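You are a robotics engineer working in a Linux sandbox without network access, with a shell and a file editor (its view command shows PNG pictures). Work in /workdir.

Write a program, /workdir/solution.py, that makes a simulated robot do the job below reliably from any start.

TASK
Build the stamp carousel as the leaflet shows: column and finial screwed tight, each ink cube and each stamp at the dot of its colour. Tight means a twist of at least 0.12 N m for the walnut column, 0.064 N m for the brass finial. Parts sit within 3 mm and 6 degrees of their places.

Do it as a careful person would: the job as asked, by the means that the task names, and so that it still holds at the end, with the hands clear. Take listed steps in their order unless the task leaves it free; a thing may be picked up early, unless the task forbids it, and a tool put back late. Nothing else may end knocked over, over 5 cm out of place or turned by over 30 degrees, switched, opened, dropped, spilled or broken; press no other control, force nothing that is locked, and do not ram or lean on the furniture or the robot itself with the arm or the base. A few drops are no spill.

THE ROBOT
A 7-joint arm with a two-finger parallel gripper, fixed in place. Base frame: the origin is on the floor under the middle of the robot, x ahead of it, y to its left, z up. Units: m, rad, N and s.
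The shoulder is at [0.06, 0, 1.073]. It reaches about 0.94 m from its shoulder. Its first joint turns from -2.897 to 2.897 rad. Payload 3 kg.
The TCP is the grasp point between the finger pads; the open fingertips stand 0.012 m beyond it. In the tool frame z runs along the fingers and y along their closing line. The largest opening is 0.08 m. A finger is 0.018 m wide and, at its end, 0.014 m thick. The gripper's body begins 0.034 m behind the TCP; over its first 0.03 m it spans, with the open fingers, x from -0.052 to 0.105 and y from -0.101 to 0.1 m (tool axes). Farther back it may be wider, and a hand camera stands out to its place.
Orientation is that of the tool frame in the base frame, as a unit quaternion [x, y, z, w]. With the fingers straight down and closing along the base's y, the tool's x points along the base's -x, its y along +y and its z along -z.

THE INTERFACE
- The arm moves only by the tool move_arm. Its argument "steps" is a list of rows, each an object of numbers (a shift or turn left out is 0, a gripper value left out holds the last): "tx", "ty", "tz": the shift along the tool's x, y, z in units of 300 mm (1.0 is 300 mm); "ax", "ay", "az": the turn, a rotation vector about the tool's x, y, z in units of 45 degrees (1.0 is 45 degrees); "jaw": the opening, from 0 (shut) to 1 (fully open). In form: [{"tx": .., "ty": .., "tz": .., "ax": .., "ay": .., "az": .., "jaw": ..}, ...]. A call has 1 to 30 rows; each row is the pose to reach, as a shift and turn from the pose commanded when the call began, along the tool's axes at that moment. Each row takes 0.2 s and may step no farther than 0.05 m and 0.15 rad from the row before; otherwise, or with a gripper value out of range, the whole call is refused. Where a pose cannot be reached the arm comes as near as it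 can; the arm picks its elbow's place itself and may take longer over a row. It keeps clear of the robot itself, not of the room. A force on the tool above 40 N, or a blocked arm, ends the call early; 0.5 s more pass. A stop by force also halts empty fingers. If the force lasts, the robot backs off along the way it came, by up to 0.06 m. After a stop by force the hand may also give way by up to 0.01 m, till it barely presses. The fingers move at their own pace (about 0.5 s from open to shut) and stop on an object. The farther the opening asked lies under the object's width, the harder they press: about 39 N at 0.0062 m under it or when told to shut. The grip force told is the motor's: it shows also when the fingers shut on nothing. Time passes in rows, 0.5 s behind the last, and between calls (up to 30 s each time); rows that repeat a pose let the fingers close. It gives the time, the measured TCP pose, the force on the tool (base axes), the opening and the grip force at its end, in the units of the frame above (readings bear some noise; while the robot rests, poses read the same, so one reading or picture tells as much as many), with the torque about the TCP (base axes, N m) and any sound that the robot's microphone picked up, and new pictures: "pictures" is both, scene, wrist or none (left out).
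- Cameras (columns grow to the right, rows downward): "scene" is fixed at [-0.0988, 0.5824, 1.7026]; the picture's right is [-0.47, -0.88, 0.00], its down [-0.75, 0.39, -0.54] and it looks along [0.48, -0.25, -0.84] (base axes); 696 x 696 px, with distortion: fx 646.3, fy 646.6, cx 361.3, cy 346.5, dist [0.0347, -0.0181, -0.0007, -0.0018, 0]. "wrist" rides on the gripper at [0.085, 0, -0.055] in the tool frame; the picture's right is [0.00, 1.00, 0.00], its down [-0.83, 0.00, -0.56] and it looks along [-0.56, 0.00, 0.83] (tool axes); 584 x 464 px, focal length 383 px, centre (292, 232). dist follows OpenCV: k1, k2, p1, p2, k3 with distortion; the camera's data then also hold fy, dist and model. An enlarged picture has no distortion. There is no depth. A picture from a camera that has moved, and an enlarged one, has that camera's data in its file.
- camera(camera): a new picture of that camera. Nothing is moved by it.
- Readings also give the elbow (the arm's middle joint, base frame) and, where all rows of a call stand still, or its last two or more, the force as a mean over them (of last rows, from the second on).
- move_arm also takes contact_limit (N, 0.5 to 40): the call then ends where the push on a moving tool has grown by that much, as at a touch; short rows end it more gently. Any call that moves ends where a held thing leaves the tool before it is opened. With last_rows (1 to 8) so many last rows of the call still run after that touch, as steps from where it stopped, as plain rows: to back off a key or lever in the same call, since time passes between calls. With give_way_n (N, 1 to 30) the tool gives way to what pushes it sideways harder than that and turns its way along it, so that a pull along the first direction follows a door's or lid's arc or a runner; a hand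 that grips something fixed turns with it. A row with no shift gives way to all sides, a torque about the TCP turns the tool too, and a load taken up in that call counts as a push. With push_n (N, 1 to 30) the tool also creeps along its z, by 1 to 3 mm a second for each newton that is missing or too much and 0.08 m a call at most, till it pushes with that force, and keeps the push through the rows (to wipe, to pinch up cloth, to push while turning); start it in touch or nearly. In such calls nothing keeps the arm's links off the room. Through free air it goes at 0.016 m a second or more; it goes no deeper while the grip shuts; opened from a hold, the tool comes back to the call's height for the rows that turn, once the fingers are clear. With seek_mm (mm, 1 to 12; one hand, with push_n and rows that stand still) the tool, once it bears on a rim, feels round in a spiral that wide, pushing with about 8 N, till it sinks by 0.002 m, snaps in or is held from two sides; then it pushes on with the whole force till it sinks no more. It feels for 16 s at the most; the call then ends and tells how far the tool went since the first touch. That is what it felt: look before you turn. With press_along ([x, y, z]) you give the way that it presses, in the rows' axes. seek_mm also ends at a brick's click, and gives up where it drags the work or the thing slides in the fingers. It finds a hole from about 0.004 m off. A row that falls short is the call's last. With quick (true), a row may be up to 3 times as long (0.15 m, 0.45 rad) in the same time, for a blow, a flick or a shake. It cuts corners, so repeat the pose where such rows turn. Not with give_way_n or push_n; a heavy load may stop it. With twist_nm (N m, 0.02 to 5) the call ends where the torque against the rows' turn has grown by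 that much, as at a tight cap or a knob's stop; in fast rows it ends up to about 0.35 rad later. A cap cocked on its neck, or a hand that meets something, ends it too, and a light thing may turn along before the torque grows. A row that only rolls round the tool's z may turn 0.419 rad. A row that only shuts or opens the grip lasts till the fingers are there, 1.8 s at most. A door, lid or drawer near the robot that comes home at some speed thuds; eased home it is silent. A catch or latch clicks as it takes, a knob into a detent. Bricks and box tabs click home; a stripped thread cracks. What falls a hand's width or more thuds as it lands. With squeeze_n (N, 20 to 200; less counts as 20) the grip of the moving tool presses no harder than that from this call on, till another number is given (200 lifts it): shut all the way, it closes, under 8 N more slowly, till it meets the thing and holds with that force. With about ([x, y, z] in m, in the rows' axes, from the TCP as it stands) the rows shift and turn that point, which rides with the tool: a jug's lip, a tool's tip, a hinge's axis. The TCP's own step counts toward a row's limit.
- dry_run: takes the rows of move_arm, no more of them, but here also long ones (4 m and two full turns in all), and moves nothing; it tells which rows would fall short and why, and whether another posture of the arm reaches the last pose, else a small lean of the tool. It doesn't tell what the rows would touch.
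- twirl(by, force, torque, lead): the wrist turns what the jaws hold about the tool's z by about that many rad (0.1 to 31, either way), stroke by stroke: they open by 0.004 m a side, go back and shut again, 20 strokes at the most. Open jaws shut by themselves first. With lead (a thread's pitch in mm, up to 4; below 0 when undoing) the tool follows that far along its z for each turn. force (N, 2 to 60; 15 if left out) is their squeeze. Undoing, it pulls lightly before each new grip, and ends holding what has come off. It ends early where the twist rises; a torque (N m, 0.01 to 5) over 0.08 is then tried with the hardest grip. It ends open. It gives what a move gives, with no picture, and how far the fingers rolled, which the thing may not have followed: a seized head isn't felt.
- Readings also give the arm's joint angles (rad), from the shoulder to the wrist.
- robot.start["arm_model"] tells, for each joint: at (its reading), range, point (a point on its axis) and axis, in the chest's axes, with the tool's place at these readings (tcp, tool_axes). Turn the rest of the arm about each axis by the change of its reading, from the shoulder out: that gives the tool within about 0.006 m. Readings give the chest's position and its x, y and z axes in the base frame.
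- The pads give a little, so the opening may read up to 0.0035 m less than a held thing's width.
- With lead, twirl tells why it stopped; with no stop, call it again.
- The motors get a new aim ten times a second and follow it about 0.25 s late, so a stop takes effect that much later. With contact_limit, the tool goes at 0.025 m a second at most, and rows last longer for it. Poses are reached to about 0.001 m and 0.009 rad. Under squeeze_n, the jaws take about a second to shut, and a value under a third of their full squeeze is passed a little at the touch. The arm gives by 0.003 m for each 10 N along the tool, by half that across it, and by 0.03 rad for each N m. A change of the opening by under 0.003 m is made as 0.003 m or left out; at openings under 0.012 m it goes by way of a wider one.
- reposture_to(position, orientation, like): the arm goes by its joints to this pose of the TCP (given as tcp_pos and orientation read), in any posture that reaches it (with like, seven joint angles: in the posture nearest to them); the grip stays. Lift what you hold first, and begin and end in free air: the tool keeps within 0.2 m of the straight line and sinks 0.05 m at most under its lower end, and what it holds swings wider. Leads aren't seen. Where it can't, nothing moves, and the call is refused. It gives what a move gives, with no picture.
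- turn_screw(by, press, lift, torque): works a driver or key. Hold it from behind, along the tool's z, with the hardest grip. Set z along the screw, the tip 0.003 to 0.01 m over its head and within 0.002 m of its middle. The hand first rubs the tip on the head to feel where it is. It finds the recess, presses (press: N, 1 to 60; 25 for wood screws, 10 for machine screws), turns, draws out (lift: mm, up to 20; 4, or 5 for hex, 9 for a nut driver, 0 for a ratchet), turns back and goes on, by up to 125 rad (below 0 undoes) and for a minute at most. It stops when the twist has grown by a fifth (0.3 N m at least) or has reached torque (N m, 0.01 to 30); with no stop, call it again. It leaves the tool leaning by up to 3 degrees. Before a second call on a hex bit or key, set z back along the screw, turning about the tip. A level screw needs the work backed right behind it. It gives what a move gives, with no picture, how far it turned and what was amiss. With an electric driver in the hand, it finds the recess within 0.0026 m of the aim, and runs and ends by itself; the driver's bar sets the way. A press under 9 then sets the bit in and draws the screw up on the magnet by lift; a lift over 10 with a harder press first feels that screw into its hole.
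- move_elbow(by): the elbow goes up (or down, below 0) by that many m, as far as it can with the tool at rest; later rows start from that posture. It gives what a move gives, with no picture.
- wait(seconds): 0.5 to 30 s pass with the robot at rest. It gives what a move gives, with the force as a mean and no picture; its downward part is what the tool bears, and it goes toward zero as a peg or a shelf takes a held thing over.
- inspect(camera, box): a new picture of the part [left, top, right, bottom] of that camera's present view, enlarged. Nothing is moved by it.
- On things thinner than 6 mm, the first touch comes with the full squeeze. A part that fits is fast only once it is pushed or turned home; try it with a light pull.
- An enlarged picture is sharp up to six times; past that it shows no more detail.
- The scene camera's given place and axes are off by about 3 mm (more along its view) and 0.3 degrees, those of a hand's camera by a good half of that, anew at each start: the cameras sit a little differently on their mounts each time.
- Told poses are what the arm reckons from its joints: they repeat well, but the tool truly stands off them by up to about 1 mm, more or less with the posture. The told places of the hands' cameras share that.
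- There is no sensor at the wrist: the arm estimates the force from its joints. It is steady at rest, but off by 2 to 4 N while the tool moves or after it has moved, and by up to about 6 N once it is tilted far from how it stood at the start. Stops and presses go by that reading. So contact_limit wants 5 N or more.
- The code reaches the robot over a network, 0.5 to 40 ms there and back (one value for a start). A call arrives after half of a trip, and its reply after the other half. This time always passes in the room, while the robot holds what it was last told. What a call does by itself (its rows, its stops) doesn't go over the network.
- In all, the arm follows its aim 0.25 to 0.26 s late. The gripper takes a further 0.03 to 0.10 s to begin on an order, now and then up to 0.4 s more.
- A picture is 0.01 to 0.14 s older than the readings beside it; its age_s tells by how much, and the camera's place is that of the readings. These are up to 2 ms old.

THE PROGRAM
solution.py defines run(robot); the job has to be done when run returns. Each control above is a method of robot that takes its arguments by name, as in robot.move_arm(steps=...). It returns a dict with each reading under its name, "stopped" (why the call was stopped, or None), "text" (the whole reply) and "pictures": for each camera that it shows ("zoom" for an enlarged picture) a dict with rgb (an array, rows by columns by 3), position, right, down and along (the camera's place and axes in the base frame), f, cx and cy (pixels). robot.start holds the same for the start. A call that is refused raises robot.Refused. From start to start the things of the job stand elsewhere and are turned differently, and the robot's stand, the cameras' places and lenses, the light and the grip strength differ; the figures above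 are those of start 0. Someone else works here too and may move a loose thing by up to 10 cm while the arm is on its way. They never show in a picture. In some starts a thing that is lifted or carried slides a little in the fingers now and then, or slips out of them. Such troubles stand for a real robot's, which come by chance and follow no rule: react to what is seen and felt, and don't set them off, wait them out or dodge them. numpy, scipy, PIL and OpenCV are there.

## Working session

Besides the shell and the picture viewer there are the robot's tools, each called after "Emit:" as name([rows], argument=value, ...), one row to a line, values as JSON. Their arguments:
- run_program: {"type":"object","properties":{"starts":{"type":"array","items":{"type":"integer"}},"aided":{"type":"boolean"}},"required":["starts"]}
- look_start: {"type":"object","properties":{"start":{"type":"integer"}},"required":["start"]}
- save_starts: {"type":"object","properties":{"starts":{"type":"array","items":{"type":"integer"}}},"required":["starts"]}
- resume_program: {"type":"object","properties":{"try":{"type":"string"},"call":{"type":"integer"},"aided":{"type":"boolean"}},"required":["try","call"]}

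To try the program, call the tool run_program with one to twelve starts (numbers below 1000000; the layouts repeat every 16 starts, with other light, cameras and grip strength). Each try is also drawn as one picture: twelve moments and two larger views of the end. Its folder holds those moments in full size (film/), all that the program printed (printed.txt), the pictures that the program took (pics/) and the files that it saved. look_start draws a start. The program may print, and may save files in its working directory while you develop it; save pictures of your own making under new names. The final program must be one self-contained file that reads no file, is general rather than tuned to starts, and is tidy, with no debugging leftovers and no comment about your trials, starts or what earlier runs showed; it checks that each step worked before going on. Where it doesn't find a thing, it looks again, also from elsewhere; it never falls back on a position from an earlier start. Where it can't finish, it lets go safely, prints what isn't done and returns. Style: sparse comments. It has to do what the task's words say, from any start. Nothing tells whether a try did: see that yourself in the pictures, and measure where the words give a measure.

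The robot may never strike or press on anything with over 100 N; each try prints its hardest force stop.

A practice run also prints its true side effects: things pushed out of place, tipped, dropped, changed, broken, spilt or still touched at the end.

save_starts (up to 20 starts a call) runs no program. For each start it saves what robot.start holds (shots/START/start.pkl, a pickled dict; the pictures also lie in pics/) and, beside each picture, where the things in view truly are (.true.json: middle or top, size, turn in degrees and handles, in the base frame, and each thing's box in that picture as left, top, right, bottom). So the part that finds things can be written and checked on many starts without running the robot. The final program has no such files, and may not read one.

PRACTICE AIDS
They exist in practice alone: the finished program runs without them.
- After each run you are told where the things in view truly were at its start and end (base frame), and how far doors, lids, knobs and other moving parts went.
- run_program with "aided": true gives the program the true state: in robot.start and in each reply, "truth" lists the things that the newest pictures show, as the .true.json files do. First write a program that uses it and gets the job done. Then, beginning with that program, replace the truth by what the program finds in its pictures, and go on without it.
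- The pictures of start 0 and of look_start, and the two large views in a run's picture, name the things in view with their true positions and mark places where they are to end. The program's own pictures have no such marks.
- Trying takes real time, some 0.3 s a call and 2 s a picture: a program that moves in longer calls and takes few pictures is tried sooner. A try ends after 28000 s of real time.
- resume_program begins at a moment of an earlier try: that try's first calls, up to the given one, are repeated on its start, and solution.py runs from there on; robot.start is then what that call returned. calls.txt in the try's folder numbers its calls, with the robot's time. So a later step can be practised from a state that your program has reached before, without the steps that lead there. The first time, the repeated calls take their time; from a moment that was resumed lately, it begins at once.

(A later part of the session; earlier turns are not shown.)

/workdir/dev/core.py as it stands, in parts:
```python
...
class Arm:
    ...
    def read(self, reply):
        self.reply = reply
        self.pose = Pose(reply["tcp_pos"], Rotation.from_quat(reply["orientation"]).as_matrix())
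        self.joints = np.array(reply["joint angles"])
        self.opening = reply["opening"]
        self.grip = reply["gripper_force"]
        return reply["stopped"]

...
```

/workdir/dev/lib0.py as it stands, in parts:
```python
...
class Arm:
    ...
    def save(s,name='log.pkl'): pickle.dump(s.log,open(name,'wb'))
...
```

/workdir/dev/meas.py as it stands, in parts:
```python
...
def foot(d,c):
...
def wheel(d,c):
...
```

View /workdir/runs/024_start20000/film.png

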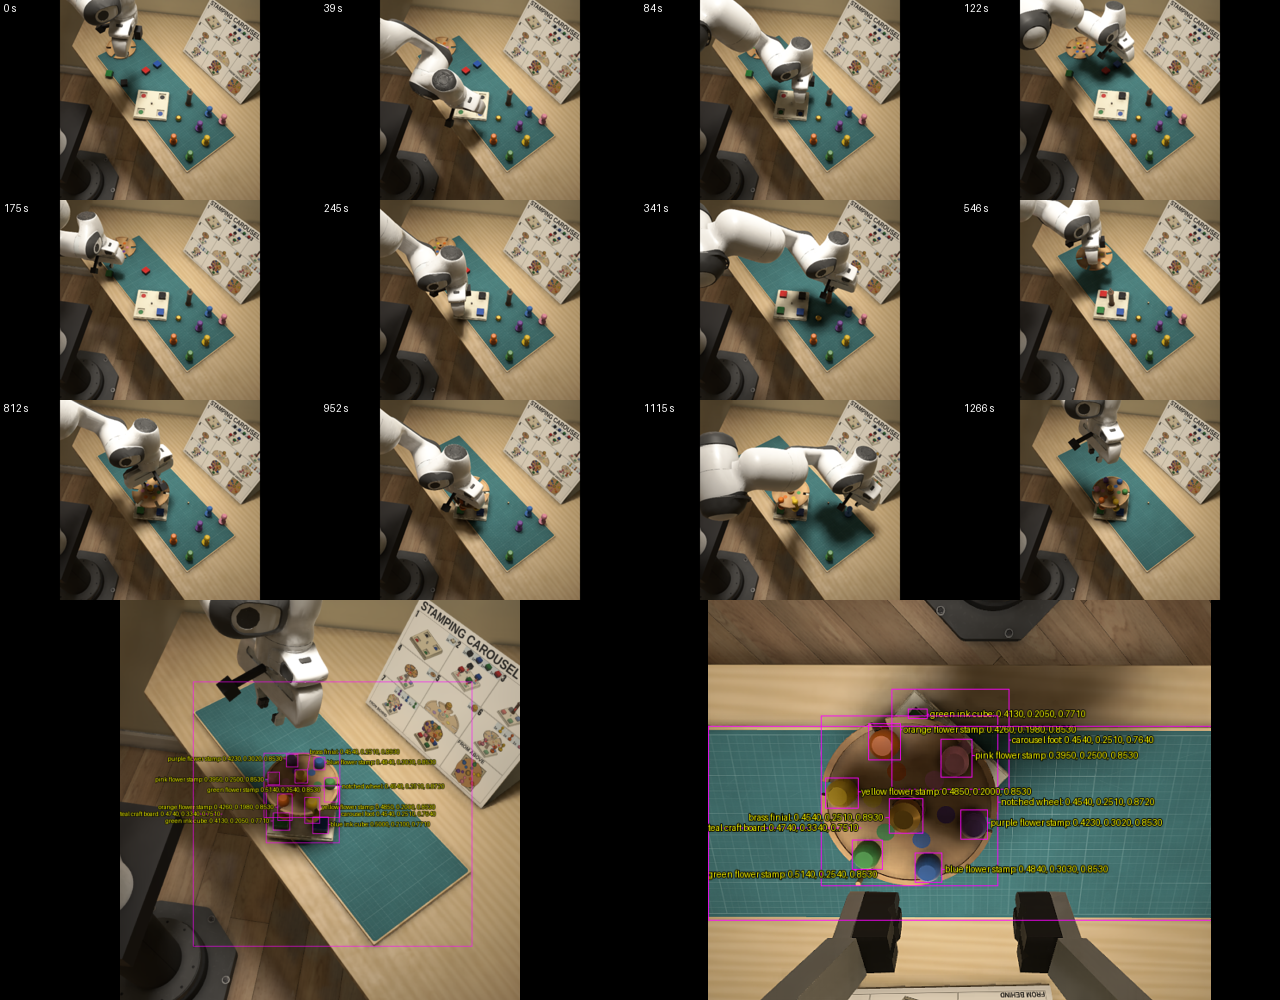

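```bash
cd /workdir && ls runs/024_start20000 runs/024_start20000/film; ls runs/024_start20000/pics | tail -6; tail -3 runs/024_start20000/calls.txt | cut -c1-200
```

```text
runs/024_start20000:
calls.txt
film
film.png
pics
printed.txt
solution.py

runs/024_start20000/film:
00_0s.png
01_39s.png
02_84s.png
03_122s.png
04_175s.png
05_245s.png
06_341s.png
07_546s.png
08_812s.png
09_952s.png
10_1115s.png
11_1266s.png
757_wrist.json
757_wrist.png
761_wrist.json
761_wrist.png
766_wrist.json
766_wrist.png
708 1262.5 s move_arm
709 1265.6 s move_arm
710 1265.7 s camera
```

```bash
cd /workdir && python -c "
from PIL import Image
ims=[Image.open('runs/024_start20000/film/'+n).convert('RGB') for n in ('07_546s.png','11_1266s.png')]
print(ims[0].size)
w,h=ims[0].size
out=Image.new('RGB',(1200,600))
for k,im in enumerate(ims):
    out.paste(im.crop((int(w*.28),int(h*.33),int(w*.63),int(h*.68))).resize((600,600),Image.LANCZOS),(600*k,0))
out.save('/tmp/red.png')
"
```

```text
(640, 400)
```

View /tmp/red.png

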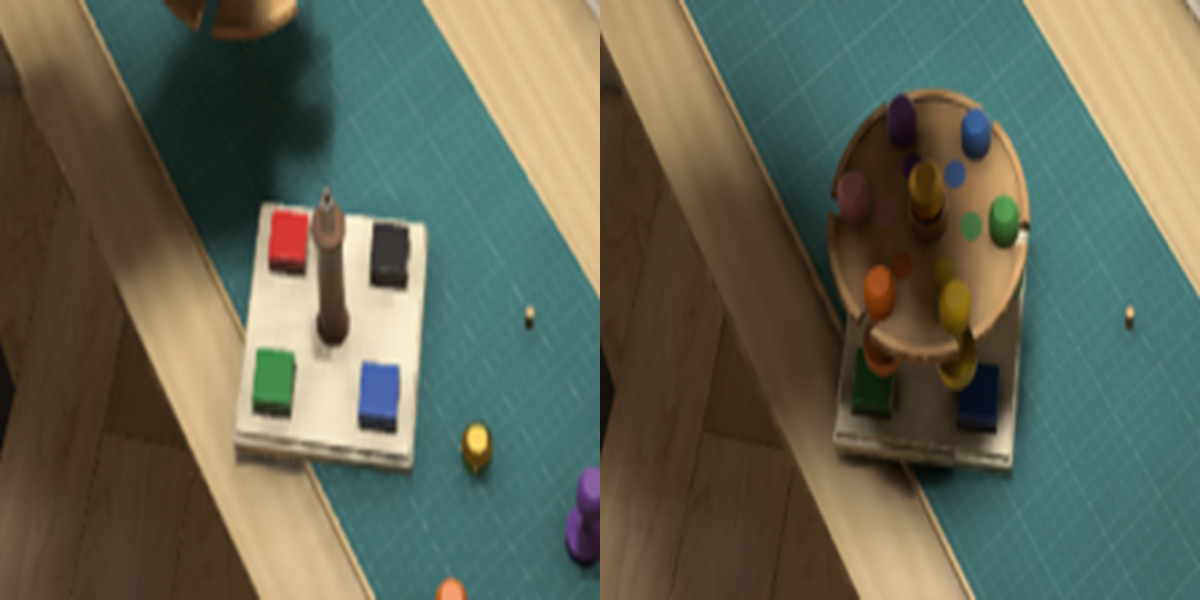

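Emit:
run_program(starts=[28072,29081,30090,31099,32108,33117,34126,35135], aided=false)

```text
start 28072: the program ran to its end; ended at 1285 s after 739 calls; force stops 0; side effects: none; picture: runs/025_start28072/film.png
truly, at the start (base frame, m): carousel foot middle [0.24, 0.581, 0.764], turned 0.0 degrees; red ink cube middle [0.105, 0.586, 0.759], turned 8.0 degrees; green ink cube middle [0.039, 0.42, 0.755], turned 59.0 degrees; blue ink cube middle [0.105, 0.656, 0.759], turned 8.0 degrees; black ink cube middle [0.105, 0.511, 0.759], turned -6.0 degrees; notched wheel middle [-0.112, 0.606, 0.759], turned 60.0 degrees; pink flower stamp middle [0.55, 0.646, 0.781], turned 0.0 degrees; orange flower stamp middle [0.455, 0.491, 0.781], turned 0.0 degrees; yellow flower stamp middle [0.518, 0.59, 0.781], turned -107.0 degrees; green flower stamp middle [0.527, 0.45, 0.781], turned -33.0 degrees; blue flower stamp middle [0.487, 0.678, 0.781], turned -30.0 degrees; purple flower stamp middle [0.448, 0.595, 0.781], turned -143.0 degrees; walnut column middle [0.375, 0.641, 0.811], turned 0.0 degrees; brass finial middle [0.397, 0.537, 0.759], turned -62.0 degrees; teal craft board middle [0.24, 0.571, 0.751], turned 0.0 degrees
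truly, at the end (base frame, m): carousel foot middle [0.24, 0.581, 0.764], turned 0.0 degrees; red ink cube middle [0.196, 0.537, 0.771], turned -90.0 degrees; green ink cube middle [0.284, 0.537, 0.771], turned 0.0 degrees; blue ink cube middle [0.285, 0.624, 0.771], turned -90.0 degrees; black ink cube middle [0.197, 0.625, 0.771], turned -91.0 degrees; notched wheel middle [0.24, 0.581, 0.872], turned -16.0 degrees; pink flower stamp middle [0.223, 0.525, 0.853], turned -17.0 degrees; orange flower stamp middle [0.283, 0.539, 0.853], turned 50.0 degrees; yellow flower stamp middle [0.298, 0.597, 0.853], turned 2.0 degrees; green flower stamp middle [0.255, 0.639, 0.853], turned 132.0 degrees; blue flower stamp middle [0.198, 0.624, 0.853], turned -162.0 degrees; purple flower stamp middle [0.182, 0.567, 0.853], turned 133.0 degrees; walnut column middle [0.24, 0.581, 0.829], turned 52.0 degrees; brass finial middle [0.24, 0.581, 0.893], turned -82.0 degrees; teal craft board middle [0.24, 0.571, 0.751], turned 0.0 degrees
The carousel is built.

start 29081: the program ran to its end; ended at 1254 s after 696 calls; force stops 0; side effects: none; picture: runs/025_start29081/film.png
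truly, at the start (base frame, m): carousel foot middle [0.17, 0.511, 0.764], turned 0.0 degrees; red ink cube middle [0.035, 0.516, 0.759], turned 8.0 degrees; green ink cube middle [-0.011, 0.389, 0.759], turned 113.0 degrees; blue ink cube middle [0.022, 0.63, 0.759], turned 54.0 degrees; black ink cube middle [0.011, 0.458, 0.759], turned 166.0 degrees; notched wheel middle [-0.162, 0.473, 0.759], turned 56.0 degrees; pink flower stamp middle [0.48, 0.576, 0.781], turned 0.0 degrees; orange flower stamp middle [0.368, 0.384, 0.781], turned 38.0 degrees; yellow flower stamp middle [0.503, 0.484, 0.781], turned -174.0 degrees; green flower stamp middle [0.437, 0.375, 0.781], turned 126.0 degrees; blue flower stamp middle [0.385, 0.581, 0.781], turned 0.0 degrees; purple flower stamp middle [0.39, 0.501, 0.781], turned 0.0 degrees; walnut column middle [0.305, 0.571, 0.811], turned 0.0 degrees; brass finial middle [0.305, 0.451, 0.759], turned 0.0 degrees; teal craft board middle [0.17, 0.501, 0.751], turned 0.0 degrees; leaflet middle [0.187, 0.864, 0.873], turned -10.0 degrees
truly, at the end (base frame, m): carousel foot middle [0.17, 0.51, 0.764], turned 0.0 degrees; red ink cube middle [0.125, 0.466, 0.771], turned -1.0 degrees; green ink cube middle [0.214, 0.466, 0.771], turned 89.0 degrees; blue ink cube middle [0.213, 0.553, 0.771], turned -90.0 degrees; black ink cube middle [0.126, 0.554, 0.771], turned 180.0 degrees; notched wheel middle [0.17, 0.51, 0.872], turned -8.0 degrees; pink flower stamp middle [0.161, 0.45, 0.853], turned -1.0 degrees; orange flower stamp middle [0.217, 0.472, 0.853], turned 92.0 degrees; yellow flower stamp middle [0.225, 0.533, 0.853], turned -64.0 degrees; green flower stamp middle [0.178, 0.569, 0.853], turned -60.0 degrees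; blue flower stamp middle [0.123, 0.548, 0.853], turned -121.0 degrees; purple flower stamp middle [0.115, 0.487, 0.853], turned -78.0 degrees; walnut column middle [0.17, 0.51, 0.829], turned 56.0 degrees; brass finial middle [0.17, 0.51, 0.893], turned -1.0 degrees; teal craft board middle [0.17, 0.501, 0.751], turned 0.0 degrees
The carousel is built.

start 30090: the program ran to its end; ended at 1316 s after 766 calls; force stops 0; side effects: none; picture: runs/025_start30090/film.png
truly, at the start (base frame, m): carousel foot middle [0.276, 0.546, 0.764], turned 0.0 degrees; red ink cube middle [0.141, 0.551, 0.759], turned 8.0 degrees; green ink cube middle [0.155, 0.383, 0.755], turned 120.0 degrees; blue ink cube middle [0.141, 0.621, 0.759], turned 8.0 degrees; black ink cube middle [0.127, 0.462, 0.759], turned 30.0 degrees; notched wheel middle [-0.073, 0.542, 0.759], turned -56.0 degrees; pink flower stamp middle [0.553, 0.67, 0.781], turned -167.0 degrees; orange flower stamp middle [0.52, 0.403, 0.781], turned -80.0 degrees; yellow flower stamp middle [0.569, 0.552, 0.781], turned 45.0 degrees; green flower stamp middle [0.639, 0.443, 0.781], turned 154.0 degrees; blue flower stamp middle [0.482, 0.648, 0.781], turned 98.0 degrees; purple flower stamp middle [0.496, 0.536, 0.781], turned 0.0 degrees; walnut column middle [0.411, 0.606, 0.811], turned 0.0 degrees; brass finial middle [0.404, 0.448, 0.759], turned -168.0 degrees; teal craft board middle [0.276, 0.536, 0.751], turned 0.0 degrees
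truly, at the end (base frame, m): carousel foot middle [0.276, 0.546, 0.764], turned 0.0 degrees; red ink cube middle [0.232, 0.502, 0.771], turned -90.0 degrees; green ink cube middle [0.321, 0.502, 0.771], turned 90.0 degrees; blue ink cube middle [0.32, 0.589, 0.771], turned -90.0 degrees; black ink cube middle [0.233, 0.59, 0.771], turned -1.0 degrees; notched wheel middle [0.276, 0.546, 0.872], turned -4.0 degrees; pink flower stamp middle [0.272, 0.486, 0.853], turned 173.0 degrees; orange flower stamp middle [0.327, 0.513, 0.853], turned -24.0 degrees; yellow flower stamp middle [0.33, 0.572, 0.853], turned 161.0 degrees; green flower stamp middle [0.281, 0.606, 0.853], turned -35.0 degrees; blue flower stamp middle [0.227, 0.579, 0.853], turned -20.0 degrees; purple flower stamp middle [0.223, 0.519, 0.853], turned -64.0 degrees; walnut column middle [0.276, 0.546, 0.829], turned 47.0 degrees; brass finial middle [0.276, 0.546, 0.893], turned -119.0 degrees; teal craft board middle [0.276, 0.536, 0.751], turned 0.0 degrees
The carousel is built.

start 31099: the program ran to its end; ended at 1367 s after 787 calls; force stops 0; side effects: none; picture: runs/025_start31099/film.png
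truly, at the start (base frame, m): carousel foot middle [0.311, 0.581, 0.764], turned 0.0 degrees; red ink cube middle [0.16, 0.53, 0.759], turned -180.0 degrees; green ink cube middle [0.077, 0.496, 0.759], turned 150.0 degrees; blue ink cube middle [0.176, 0.656, 0.759], turned 8.0 degrees; black ink cube middle [0.192, 0.472, 0.759], turned -55.0 degrees; notched wheel middle [-0.021, 0.614, 0.759], turned 174.0 degrees; pink flower stamp middle [0.624, 0.656, 0.781], turned 54.0 degrees; orange flower stamp middle [0.526, 0.491, 0.781], turned 0.0 degrees; yellow flower stamp middle [0.595, 0.559, 0.781], turned 107.0 degrees; green flower stamp middle [0.576, 0.462, 0.781], turned 44.0 degrees; blue flower stamp middle [0.537, 0.664, 0.781], turned 87.0 degrees; purple flower stamp middle [0.509, 0.563, 0.781], turned -176.0 degrees; walnut column middle [0.446, 0.641, 0.811], turned 0.0 degrees; brass finial middle [0.414, 0.488, 0.759], turned -87.0 degrees
truly, at the end (base frame, m): carousel foot middle [0.311, 0.582, 0.764], turned 0.0 degrees; red ink cube middle [0.267, 0.538, 0.771], turned -180.0 degrees; green ink cube middle [0.355, 0.538, 0.771], turned 90.0 degrees; blue ink cube middle [0.355, 0.625, 0.771], turned -89.0 degrees; black ink cube middle [0.268, 0.625, 0.771], turned -90.0 degrees; notched wheel middle [0.311, 0.582, 0.872], turned 11.0 degrees; pink flower stamp middle [0.322, 0.524, 0.853], turned 92.0 degrees; orange flower stamp middle [0.369, 0.564, 0.853], turned 73.0 degrees; yellow flower stamp middle [0.356, 0.622, 0.853], turned -122.0 degrees; green flower stamp middle [0.3, 0.641, 0.853], turned -145.0 degrees; blue flower stamp middle [0.254, 0.601, 0.853], turned 21.0 degrees; purple flower stamp middle [0.266, 0.543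, 0.853], turned 135.0 degrees; walnut column middle [0.311, 0.582, 0.829], turned 45.0 degrees; brass finial middle [0.311, 0.582, 0.893], turned -84.0 degrees; teal craft board middle [0.311, 0.571, 0.751], turned 0.0 degrees
The carousel is built.

start 32108: the program ran to its end; ended at 1358 s after 771 calls; force stops 0; side effects: none; picture: runs/025_start32108/film.png
truly, at the start (base frame, m): carousel foot middle [0.24, 0.581, 0.764], turned 0.0 degrees; red ink cube middle [0.105, 0.586, 0.759], turned 8.0 degrees; green ink cube middle [0.112, 0.427, 0.757], turned -35.0 degrees; blue ink cube middle [0.105, 0.656, 0.759], turned 8.0 degrees; black ink cube middle [0.088, 0.518, 0.759], turned -73.0 degrees; notched wheel middle [-0.109, 0.601, 0.759], turned -37.0 degrees; pink flower stamp middle [0.523, 0.69, 0.781], turned -105.0 degrees; orange flower stamp middle [0.455, 0.491, 0.781], turned 0.0 degrees; yellow flower stamp middle [0.527, 0.59, 0.781], turned -143.0 degrees; green flower stamp middle [0.543, 0.52, 0.781], turned -75.0 degrees; blue flower stamp middle [0.455, 0.651, 0.781], turned 0.0 degrees; purple flower stamp middle [0.46, 0.571, 0.781], turned 0.0 degrees; walnut column middle [0.375, 0.641, 0.811], turned 0.0 degrees; brass finial middle [0.381, 0.504, 0.759], turned -72.0 degrees; teal craft board middle [0.24, 0.571, 0.751], turned 0.0 degrees
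truly, at the end (base frame, m): carousel foot middle [0.241, 0.581, 0.764], turned 0.0 degrees; red ink cube middle [0.197, 0.537, 0.771], turned -1.0 degrees; green ink cube middle [0.285, 0.537, 0.771], turned -1.0 degrees; blue ink cube middle [0.285, 0.625, 0.771], turned -90.0 degrees; black ink cube middle [0.197, 0.625, 0.771], turned -90.0 degrees; notched wheel middle [0.241, 0.581, 0.872], turned -17.0 degrees; pink flower stamp middle [0.223, 0.526, 0.853], turned -136.0 degrees; orange flower stamp middle [0.282, 0.538, 0.853], turned 49.0 degrees; yellow flower stamp middle [0.3, 0.596, 0.853], turned -25.0 degrees; green flower stamp middle [0.258, 0.637, 0.853], turned 88.0 degrees; blue flower stamp middle [0.2, 0.625, 0.853], turned -112.0 degrees; purple flower stamp middle [0.184, 0.569, 0.853], turned -94.0 degrees; walnut column middle [0.241, 0.581, 0.829], turned 53.0 degrees; brass finial middle [0.241, 0.581, 0.893], turned 75.0 degrees; teal craft board middle [0.241, 0.571, 0.751], turned 0.0 degrees
The carousel is built.

start 33117: the program ran to its end; ended at 1348 s after 768 calls; force stops 0; side effects: none; picture: runs/025_start33117/film.png
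truly, at the start (base frame, m): carousel foot middle [0.17, 0.581, 0.764], turned 0.0 degrees; red ink cube middle [0.035, 0.586, 0.759], turned 8.0 degrees; green ink cube middle [-0.08, 0.47, 0.759], turned -72.0 degrees; blue ink cube middle [0.035, 0.656, 0.759], turned 8.0 degrees; black ink cube middle [0.05, 0.47, 0.759], turned -22.0 degrees; notched wheel middle [-0.154, 0.581, 0.759], turned -133.0 degrees; pink flower stamp middle [0.48, 0.646, 0.781], turned 0.0 degrees; orange flower stamp middle [0.415, 0.449, 0.781], turned 26.0 degrees; yellow flower stamp middle [0.525, 0.508, 0.781], turned -44.0 degrees; green flower stamp middle [0.614, 0.454, 0.754], turned 99.0 degrees; blue flower stamp middle [0.385, 0.651, 0.781], turned 0.0 degrees; purple flower stamp middle [0.409, 0.595, 0.781], turned -161.0 degrees; walnut column middle [0.305, 0.641, 0.811], turned 0.0 degrees; brass finial middle [0.272, 0.449, 0.759], turned 14.0 degrees; teal craft board middle [0.17, 0.571, 0.751], turned 0.0 degrees
truly, at the end (base frame, m): carousel foot middle [0.17, 0.581, 0.764], turned 0.0 degrees; red ink cube middle [0.125, 0.537, 0.771], turned 0.0 degrees; green ink cube middle [0.213, 0.537, 0.771], turned -90.0 degrees; blue ink cube middle [0.213, 0.625, 0.771], turned -90.0 degrees; black ink cube middle [0.125, 0.625, 0.771], turned -90.0 degrees; notched wheel middle [0.17, 0.582, 0.872], turned -33.0 degrees; pink flower stamp middle [0.136, 0.53, 0.853], turned -47.0 degrees; orange flower stamp middle [0.197, 0.529, 0.853], turned 54.0 degrees; yellow flower stamp middle [0.23, 0.578, 0.853], turned 42.0 degrees; green flower stamp middle [0.203, 0.632, 0.853], turned -59.0 degrees; blue flower stamp middle [0.143, 0.636, 0.853], turned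 172.0 degrees; purple flower stamp middle [0.109, 0.586, 0.853], turned 91.0 degrees; walnut column middle [0.17, 0.581, 0.829], turned 42.0 degrees; brass finial middle [0.17, 0.581, 0.893], turned 70.0 degrees; teal craft board middle [0.17, 0.571, 0.751], turned 0.0 degrees
The carousel is built.

start 34126: the program ran to its end; ended at 1404 s after 776 calls; force stops 0; side effects: none; picture: runs/025_start34126/film.png
truly, at the start (base frame, m): carousel foot middle [0.134, 0.475, 0.764], turned 0.0 degrees; red ink cube middle [-0.001, 0.48, 0.759], turned 8.0 degrees; green ink cube middle [-0.056, 0.334, 0.759], turned 137.0 degrees; blue ink cube middle [-0.001, 0.55, 0.759], turned 8.0 degrees; black ink cube middle [0.023, 0.335, 0.759], turned 47.0 degrees; notched wheel middle [-0.178, 0.508, 0.759], turned -105.0 degrees; pink flower stamp middle [0.438, 0.586, 0.781], turned -159.0 degrees; orange flower stamp middle [0.349, 0.385, 0.781], turned 0.0 degrees; yellow flower stamp middle [0.449, 0.46, 0.781], turned 0.0 degrees; green flower stamp middle [0.423, 0.378, 0.781], turned 144.0 degrees; blue flower stamp middle [0.349, 0.545, 0.781], turned 0.0 degrees; purple flower stamp middle [0.354, 0.465, 0.781], turned 0.0 degrees; walnut column middle [0.269, 0.535, 0.811], turned 0.0 degrees; brass finial middle [0.251, 0.291, 0.75], turned -124.0 degrees; teal craft board middle [0.134, 0.465, 0.751], turned 0.0 degrees
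truly, at the end (base frame, m): carousel foot middle [0.134, 0.475, 0.764], turned 0.0 degrees; red ink cube middle [0.09, 0.432, 0.771], turned 1.0 degrees; green ink cube middle [0.178, 0.431, 0.771], turned 90.0 degrees; blue ink cube middle [0.178, 0.519, 0.771], turned -90.0 degrees; black ink cube middle [0.091, 0.519, 0.771], turned 0.0 degrees; notched wheel middle [0.134, 0.475, 0.872], turned -5.0 degrees; pink flower stamp middle [0.129, 0.415, 0.853], turned -178.0 degrees; orange flower stamp middle [0.183, 0.442, 0.853], turned 55.0 degrees; yellow flower stamp middle [0.189, 0.502, 0.853], turned 115.0 degrees; green flower stamp middle [0.139, 0.535, 0.853], turned -39.0 degrees; blue flower stamp middle [0.085, 0.509, 0.853], turned -116.0 degrees; purple flower stamp middle [0.079, 0.45, 0.853], turned -77.0 degrees; walnut column middle [0.134, 0.475, 0.829], turned 60.0 degrees; brass finial middle [0.134, 0.475, 0.893], turned -129.0 degrees; teal craft board middle [0.134, 0.465, 0.751], turned 0.0 degrees
The carousel is built.

start 35135: the program ran to its end; ended at 1248 s after 701 calls; force stops 0; side effects: none; picture: runs/025_start35135/film.png
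truly, at the start (base frame, m): carousel foot middle [0.546, -0.064, 0.764], turned -90.0 degrees; red ink cube middle [0.482, 0.102, 0.759], turned 142.0 degrees; green ink cube middle [0.441, 0.146, 0.759], turned -96.0 degrees; blue ink cube middle [0.621, 0.071, 0.759], turned -82.0 degrees; black ink cube middle [0.408, 0.08, 0.759], turned 102.0 degrees; notched wheel middle [0.568, 0.257, 0.759], turned 91.0 degrees; pink flower stamp middle [0.62, -0.402, 0.781], turned -26.0 degrees; orange flower stamp middle [0.456, -0.279, 0.781], turned -90.0 degrees; yellow flower stamp middle [0.505, -0.347, 0.781], turned 143.0 degrees; green flower stamp middle [0.451, -0.369, 0.781], turned -90.0 degrees; blue flower stamp middle [0.661, -0.296, 0.781], turned -166.0 degrees; purple flower stamp middle [0.536, -0.284, 0.781], turned -90.0 degrees; walnut column middle [0.606, -0.199, 0.811], turned -90.0 degrees; brass finial middle [0.503, -0.234, 0.759], turned 5.0 degrees; teal craft board middle [0.536, -0.064, 0.751], turned -90.0 degrees
truly, at the end (base frame, m): carousel foot middle [0.546, -0.064, 0.764], turned -90.0 degrees; red ink cube middle [0.502, -0.02, 0.771], turned 90.0 degrees; green ink cube middle [0.502, -0.108, 0.771], turned 180.0 degrees; blue ink cube middle [0.59, -0.108, 0.771], turned 180.0 degrees; black ink cube middle [0.59, -0.02, 0.771], turned 90.0 degrees; notched wheel middle [0.546, -0.064, 0.872], turned -97.0 degrees; pink flower stamp middle [0.488, -0.056, 0.853], turned -46.0 degrees; orange flower stamp middle [0.507, -0.113, 0.853], turned -52.0 degrees; yellow flower stamp middle [0.569, -0.12, 0.853], turned -102.0 degrees; green flower stamp middle [0.606, -0.072, 0.853], turned 83.0 degrees; blue flower stamp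 middle [0.584, -0.016, 0.853], turned 70.0 degrees; purple flower stamp middle [0.524, -0.01, 0.853], turned -179.0 degrees; walnut column middle [0.546, -0.064, 0.829], turned -44.0 degrees; brass finial middle [0.546, -0.064, 0.893], turned 5.0 degrees; teal craft board middle [0.536, -0.064, 0.751], turned -90.0 degrees
The carousel is built.
```

```bash
mkdir -p /tmp/m && cd /tmp/m && cat > m.py <<'E'
import numpy as np
# foot(x,y,yaw) | cubes red,green,blue,black (x,y,yaw) | wheel(x,y,yaw) | pink orange yellow green blue purple
D={
20000:"454 251 -87|nan nan nan 413 205 -86 500 210 4 495 298 -177|454 251 -88|395 250 426 198 485 200 514 254 484 303 423 302",
21009:"482 342 -44|419 341 -44 482 280 -135 544 342 -134 481 404 -134|482 342 -56|432 309 486 282 536 316 531 376 479 402 429 370",
22018:"276 546 0|231 502 0 320 501 -90 319 589 -90 231 591 -90|276 546 -5|271 487 325 513 330 573 281 607 225 581 221 522",
23027:"134 617 0|90 572 0 179 573 180 178 661 -90 90 660 0|134 617 -19|116 561 173 571 192 627 154 675 93 662 75 605",
24036:"241 510 0|197 467 -90 285 467 0 284 554 -91 197 555 179|241 511 -43|201 468 260 454 302 496 281 555 223 569 185 525",
25045:"311 581 0|267 537 -90 355 536 -180 355 625 90 267 626 180|311 581 -8|303 523 358 543 367 604 319 641 264 618 255 560",
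26054:"276 616 0|232 572 0 319 572 -180 319 660 89 232 660 0|275 616 -9|266 557 323 579 330 638 285 675 229 655 220 597",
27063:"135 617 0|91 573 -90 179 573 89 179 661 -90 91 661 179|135 617 -46|93 576 150 560 192 602 179 658 122 675 79 635",
28072:"240 581 0|196 537 -90 284 537 0 285 624 -90 197 625 -91|240 581 -16|223 525 283 539 298 597 255 639 198 624 182 567",
29081:"170 510 0|125 466 -1 214 466 89 213 553 -90 126 554 180|170 510 -8|161 450 217 472 225 533 178 569 123 548 115 487",
30090:"276 546 0|232 502 -90 321 502 90 320 589 -90 233 590 -1|276 546 -4|272 486 327 513 330 572 281 606 227 579 223 519",
31099:"311 582 0|267 538 -180 355 538 90 355 625 -89 268 625 -90|311 582 11|322 524 369 564 356 622 300 641 254 601 266 543",
32108:"241 581 0|197 537 -1 285 537 -1 285 625 -90 197 625 -90|241 581 -17|223 526 282 538 300 596 258 637 200 625 184 569",
33117:"170 581 0|125 537 0 213 537 -90 213 625 -90 125 625 -90|170 582 -33|136 530 197 529 230 578 203 632 143 636 109 586",
34126:"134 475 0|90 432 1 178 431 90 178 519 -90 91 519 0|134 475 -5|129 415 183 442 189 502 139 535 85 509 79 450",
35135:"546 -64 -90|502 -20 90 502 -108 180 590 -108 180 590 -20 90|546 -64 -97|488 -56 507 -113 569 -120 606 -72 584 -16 524 -10"}
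A=[]
for s,t in D.items():
    f,c,w,st=[np.array(x.split(),float) for x in t.split('|')]
    c=c.reshape(4,3); st=st.reshape(6,2)
    z=((c[:,0]-f[0])+1j*(c[:,1]-f[1]))*np.exp(-1j*np.radians(f[2]))
    ce=abs(z-np.array([-44-44j,44-44j,44+44j,-44+44j])); cy=abs((c[:,2]-f[2]+45)%90-45)
    ang=np.radians(w[2]+90-60*np.array([3,2,1,0,5,4]))
    e=((st[:,0]-w[0])+1j*(st[:,1]-w[1]))*np.exp(-1j*ang)-60
    A.append(e)
    print(s,'cube %.1f mm %.0f deg'%(np.nanmax(ce),np.nanmax(cy)),'stamp max %.1f'%abs(e).max(),'radial',np.round(e.real,1),'tang',np.round(e.imag,1))
A=np.array(A); print(A.real.mean(),A.real.std(),A.imag.mean(),A.imag.std())
E
python m.py
```

```text
20000 cube 1.0 mm 1 deg stamp max 2.1 radial [-1.  -0.1 -0.3  0.1 -0.  -0.3] tang [-1.1  0.2 -0.7  0.9 -2.1 -0.7]
21009 cube 1.1 mm 1 deg stamp max 1.9 radial [-0.1  0.1 -0.1 -0.4  0.1 -0.1] tang [-0.6 -0.2  0.3  0.8 -1.2 -1.9]
22018 cube 1.4 mm 0 deg stamp max 1.9 radial [-0.8 -0.9  0.4  1.2  1.9 -0. ] tang [ 0.2  1.1  1.6  0.3  0.6 -1.5]
23027 cube 1.0 mm 0 deg stamp max 1.7 radial [-1.2  0.3 -1.2  1.4  0.9  0.2] tang [ 1.2 -0.7 -1.3 -0.   1.4  0.5]
24036 cube 1.0 mm 1 deg stamp max 2.9 radial [-1.3  0.1  2.8 -0.5  0.7 -2.3] tang [ 0.1  1.5 -0.9  0.8  0.3 -1. ]
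25045 cube 1.0 mm 0 deg stamp max 1.5 radial [-1.5  0.4  0.5  0.5 -0.2 -0.2] tang [ 0.1 -1.   0.3  0.4 -0.2 -1.5]
26054 cube 1.0 mm 1 deg stamp max 2.7 radial [-0.3  0.6 -0.8 -0.2  0.3 -1.8] tang [ 0.3  1.5  0.8 -0.6 -1.4 -2. ]
27063 cube 0.0 mm 1 deg stamp max 2.2 radial [-1.3 -1.1 -1.1  0.1 -0.6 -1.2] tang [ 0.3  0.8  1.3 -1.1 -1.4 -1.9]
28072 cube 1.4 mm 1 deg stamp max 1.8 radial [-1.5  0.1  0.1 -0.1  0.1 -0.3] tang [-0.9  1.8  1.5  1.6  0.3 -0.4]
29081 cube 1.4 mm 1 deg stamp max 1.1 radial [ 0.7  0.4 -0.4 -0.5  0.4 -0.4] tang [-0.6 -1.   0.7  0.3 -1.   0.7]
30090 cube 1.0 mm 1 deg stamp max 1.4 radial [ 0.1  0.7 -0.1  0.2 -0.9 -0.5] tang [ 0.2  1.2 -0.3 -0.8  0.   1. ]
31099 cube 1.4 mm 1 deg stamp max 2.0 radial [-1.   0.7  0.2  0.   0.1 -0.5] tang [-0.3  1.9  0.7 -0.5  0.6 -0.1]
32108 cube 0.0 mm 1 deg stamp max 2.4 radial [-2.1 -0.6  0.9 -1.5  0.1 -1.8] tang [-1.1  0.7  1.3  0.1 -0.  -1.1]
33117 cube 1.0 mm 0 deg stamp max 2.1 radial [ 2.1 -0.5  0.1 -0.1  0.4  1.1] tang [-0.2 -0.  -0.9 -0.4 -0.5 -0.8]
34126 cube 1.0 mm 1 deg stamp max 1.8 radial [ 0.2 -0.9  1.3  0.2 -0.4  0.4] tang [ 0.2  1.1  1.2  0.2  0.3 -0.6]
35135 cube 0.0 mm 0 deg stamp max 3.1 radial [-1.5  2.6  0.5  0.5  1.2 -1.7] tang [-0.9 -1.7 -0.7 -0.6 -1.5 -0.8]
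-0.10052024118433756 0.9253249642329696 -0.07795269980816284 0.9641602790646437
```

View /workdir/runs/024_start24036/film.png

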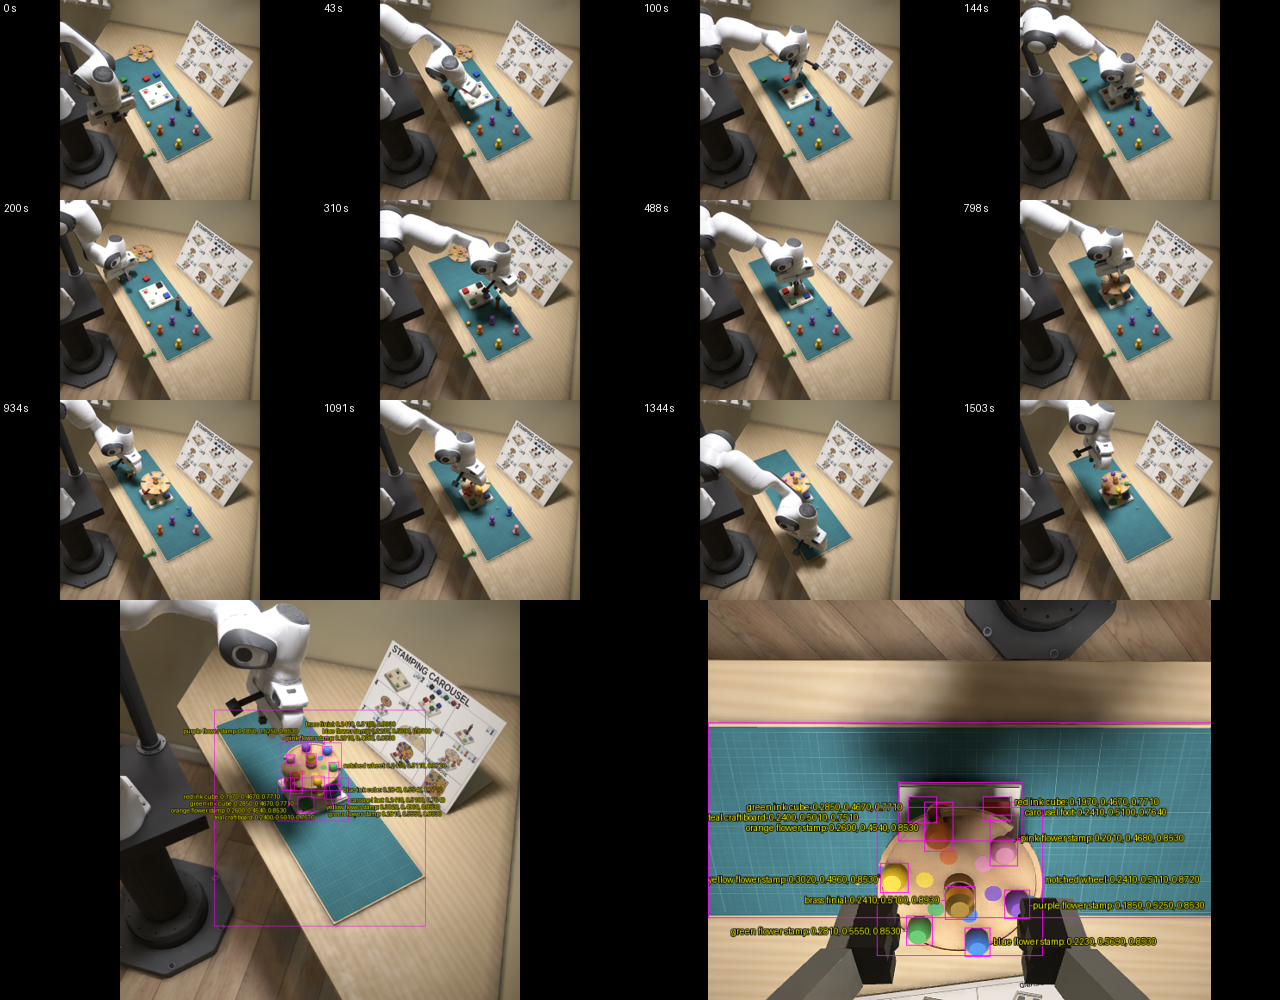

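```bash
cd /workdir && cat dev/tail.py; ls shots | head -30; ls shots/0 shots/0/pics 2>/dev/null; python -c "
import json,glob
f=glob.glob('shots/*/pics/*scene*.true.json')[0]
print(open(f).read()[:1500])"; ls start0 start0/pics
```

```text
# ================================================================ DEV ONLY
import time as _time, pickle as _pickle, traceback as _tb
np.set_printoptions(precision=1, suppress=True, linewidth=200)
_LOG = open("log.txt", "w", buffering=1)
_S = {"job": None, "truth": {}, "n": 0, "clock": 0, "last": None, "dump": []}
def _log(*a): print("%4d %6.1f" % (_S["n"], _S["clock"]), *a, file=_LOG)
def _tru(part):
    for n, t in _S["truth"].items():
        if n.split()[-1] == part.kind and (part.colour is None or n.split()[0] == part.colour): return t
def _desc(part, pose):
    if pose is None: return "None"
    m = pose.place(part.shape.middle); t = _tru(part)
    s = "%s t%.1f y%.1f" % (m * 1e3, np.degrees(pose.tilt), np.degrees(pose.yaw))
    return s + (" ERR %s tt%s" % ((m - t["centre"]) * 1e3, t["tilt"]) if t else "")
class _Robot:
    def __init__(s, r): s._r = r; s.start = r.start; s.Refused = r.Refused; s.take(r.start)
    def take(s, r):
        _S["clock"] = r.get("clock", _S["clock"])
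        if r.get("truth"): _S["truth"].update({t["name"]: t for t in r["truth"]})
    def __getattr__(s, n):
        def f(**k):
            try: r = getattr(s._r, n)(**k)
            except s._r.Refused as e: _log("REFUSED", n, e); raise
            _S["n"] += 1; s.take(r)
            if n == "dry_run":
                if "would fall short" in r: _log("    DRY", r["text"][:150])
                return r
            for p in (r.get("pictures") or {}).values(): p["call"] = _S["n"]
            std = ("clock", "tcp_pos", "orientation", "contact_force", "torque", "opening", "gripper_force", "joint angles", "elbow", "chest", "stops so far", "mean force", "truth", "pic", "joints allow", "hardest")
            ex = [l.replace("the force on the tool changed by as much as was asked", "TOUCH").split("; the commanded")[0][:170] for l in r["text"].split("\n") if l and not l.startswith(std)] if n not in ("camera", "inspect") else []
            if ex or n in ("reposture_to", "move_elbow"): _log("   ", n, np.array(r["tcp_pos"]) * 1e3, "F", r["contact_force"], "op", r["opening"], ex, "q", np.round(r["joint angles"], 1))
            return r
        return f
def _wrap(cls, name, post=None, pre=None):
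    f = getattr(cls, name)
    def g(self, *a, **k):
        if pre: pre(self, *a, **k)
        r = f(self, *a, **k)
        if post: post(self, r, *a, **k)
        return r
    setattr(cls, name, g)
def _draw(tag, part, pose, views, others):
    ims = []
    for v in views[:3]:
        im = v.picture["rgb"].copy()
        if pose is not None:
            for x, y in v.project(outline(v, part.shape, pose, others)[0]): cv2.circle(im, (int(x * 8), int(y * 8)), 5, (255, 0, 255), -1, cv2.LINE_AA, 3)
        ims.append(cv2.resize(im, (584, 464)))
    cv2.imwrite("v%04d_%s_%s.jpg" % (_S["n"], tag, part.name.replace(" ", "_")), np.hstack(ims)[..., ::-1])
def _pp(p): return p and (p.p, p.R)
def _state(kind, part, views):
    j = _S["job"]; b = j.bench
    e = dict(kind=kind, n=_S["n"], part=part.name, board=_pp(b.board), shoulder=b.shoulder, parts={p.name: (_pp(p.pose), p.placed) for p in b.parts + [b.peg, b.leaflet]},
             cams={c.name: (c.gains, _pp(c.correction)) for c in (j.wrist, j.scene)}, truth=dict(_S["truth"]), tool=_pp(j.arm.pose), in_hand=_pp(j.in_hand),
             views=[dict({k: x for k, x in v.picture.items() if k != "rgb"}, cam=v.camera.name, fingers=v.fingers and (v.fingers[0], _pp(v.fingers[1]))) for v in views])
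    with open("dump.pkl", "ab") as f: _pickle.dump(e, f)
_wrap(Job, "__init__", post=lambda s, r, *a: _S.update(job=s))
_wrap(Bench, "accept", pre=lambda s, part, found, *a: (_log("  see", part.name, "e%.2f c%.2f" % found[:2], _desc(part, found[2])), _S.update(last=found[2])))
_wrap(Bench, "remeasure", pre=lambda s, part, views: _state("rem", part, views), post=lambda s, r, part, views, **k: _draw("rem" if r else "REMFAIL", part, _S["last"] or part.pose, views, s.others(part, s.peg)))
_wrap(Bench, "search", pre=lambda s, part, views, *a: _state("search", part, views), post=lambda s, r, part, views, *a: (_S["n"] > 40 or not r) and _draw("search" if r else "SEARCHFAIL", part, _S["last"], views, s.others(part, s.peg)))
_wrap(Worker, "look", post=lambda s, r, *a, **k: (_S.update(view=r), _S.pop("loading", 0) and _state("load", s.held, [r])))
_wrap(Worker, "measure_load", pre=lambda s: _S.update(ih=s.in_hand, loading=1), post=lambda s, r: (_log("  load", s.held.name, "e%.2f" % edge_match(s.held.shape, s.held.pose, _S["view"], [])[0], "d", (s.in_hand.p - _S["ih"].p) * 1e3, "rot", np.degrees(turn_vector(s.in_hand.R @ _S["ih"].R.T)), "p", s.in_hand.p * 1e3, _desc(s.held, s.held.pose).partition("ERR")[2]), _draw("load", s.held, s.held.pose, [_S["view"]], [])))
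_wrap(Worker, "take", pre=lambda s, part, g: _log(" take", part.name, g.style[0], np.degrees(g.style[1:3]), "aside", g.style[-1], "lean %.0f" % np.degrees(g.lean)), post=lambda s, r, *a: _log("  opening", s.arm.opening, s.arm.grip))
_wrap(Worker, "lower", post=lambda s, r, *a, **k: _log("  lowered to %.1f" % (r * 1e3)))
_wrap(Worker, "put_aside", pre=lambda s, rest: _log(" put_aside", rest))
_wrap(Worker, "find", pre=lambda s, part: _log(" FIND", part.name))
_wrap(Worker, "unwind", pre=lambda s, g: _log(" UNWIND", s.arm.joints))
_wrap(Worker, "make_room", pre=lambda s, part, m: _log(" MAKE_ROOM", part.name))
_wrap(Worker, "calibrate", post=lambda s, r: _log(" mount", s.wrist.correction.p * 1e3, turn_vector(s.wrist.correction.R) * 1e3, _desc(s.bench.foot, s.bench.foot.pose)))
_wrap(Job, "is_home", post=lambda s, r, part, leeway=1: leeway < 3 and part.pose and _log("  home?", r, part.name, s.bench.home(part).local(part.pose.p) * 1e3))
_wrap(Job, "catch_thread", post=lambda s, r: _log("  caught", r))
_wrap(Job, "attempt", pre=lambda s, step, *a, **k: _log("STEP", step.__name__, *[getattr(p, "name", p) for p in a]))
_init = Trouble.__init__
def _ti(s, *a): _log("TROUBLE", *a); _init(s, *a)
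Trouble.__init__ = _ti
_run = run
def run(robot):
    t = _time.process_time()
    try: _run(_Robot(robot))
    except Exception: _log(_tb.format_exc()); raise
    _log("END cpu %.0f" % (_time.process_time() - t))
0
1
10
11
12
13
14
15
2
3
4
5
6
7
8
9
shots/0:
pics
start.pkl

shots/0/pics:
000_scene.json
000_scene.png
000_scene.true.json
000_wrist.json
000_wrist.png
000_wrist.true.json
{"time_s": 0.0, "things": [{"name": "carousel foot", "centre": [0.134, 0.617, 0.764], "size": [0.15, 0.15, 0.03], "yaw": 0.0, "tilt": 0, "foot_top_z": [0.749, 0.779], "box": [297, 311, 445, 424]}, {"name": "red ink cube", "centre": [-0.001, 0.622, 0.759], "size": [0.032, 0.032, 0.021], "yaw": 8.0, "tilt": 0, "foot_top_z": [0.749, 0.77], "box": [290, 404, 324, 439]}, {"name": "green ink cube", "centre": [-0.067, 0.46, 0.756], "size": [0.032, 0.032, 0.021], "yaw": -155.0, "tilt": 18, "foot_top_z": [0.739, 0.773], "box": [363, 502, 397, 540]}, {"name": "blue ink cube", "centre": [-0.001, 0.692, 0.759], "size": [0.032, 0.032, 0.021], "yaw": 8.0, "tilt": 0, "foot_top_z": [0.749, 0.77], "box": [250, 381, 283, 414]}, {"name": "black ink cube", "centre": [-0.002, 0.515, 0.759], "size": [0.032, 0.032, 0.021], "yaw": 82.0, "tilt": 0, "foot_top_z": [0.749, 0.77], "box": [355, 442, 392, 480]}, {"name": "notched wheel", "centre": [-0.208, 0.632, 0.759], "size": [0.16, 0.16, 0.02], "yaw": 68.0, "tilt": 0, "foot_top_z": [0.749, 0.769], "box": [116, 474, 257, 598]}, {"name": "pink flower stamp", "centre": [0.433, 0.675, 0.781], "size": [0.032, 0.032, 0.064], "yaw": 79.0, "tilt": 0, "foot_top_z": [0.749, 0.813], "box": [440, 213, 460, 253]}, {"name": "orange flower stamp", "centre": [0.349, 0.474, 0.781], "size": [0.032, 0.032, 0.064], "yaw": 111.0, "tilt": 0, "foot_top_z": [0.749, 0.813], "box": [524, 289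, 550, 332]}, {"name": "yellow flower stamp", "centre": [0.449, 0.602, 0.781], "size": [
start0:
pics

start0/pics:
000_scene.json
000_scene.png
000_wrist.json
000_wrist.png
```

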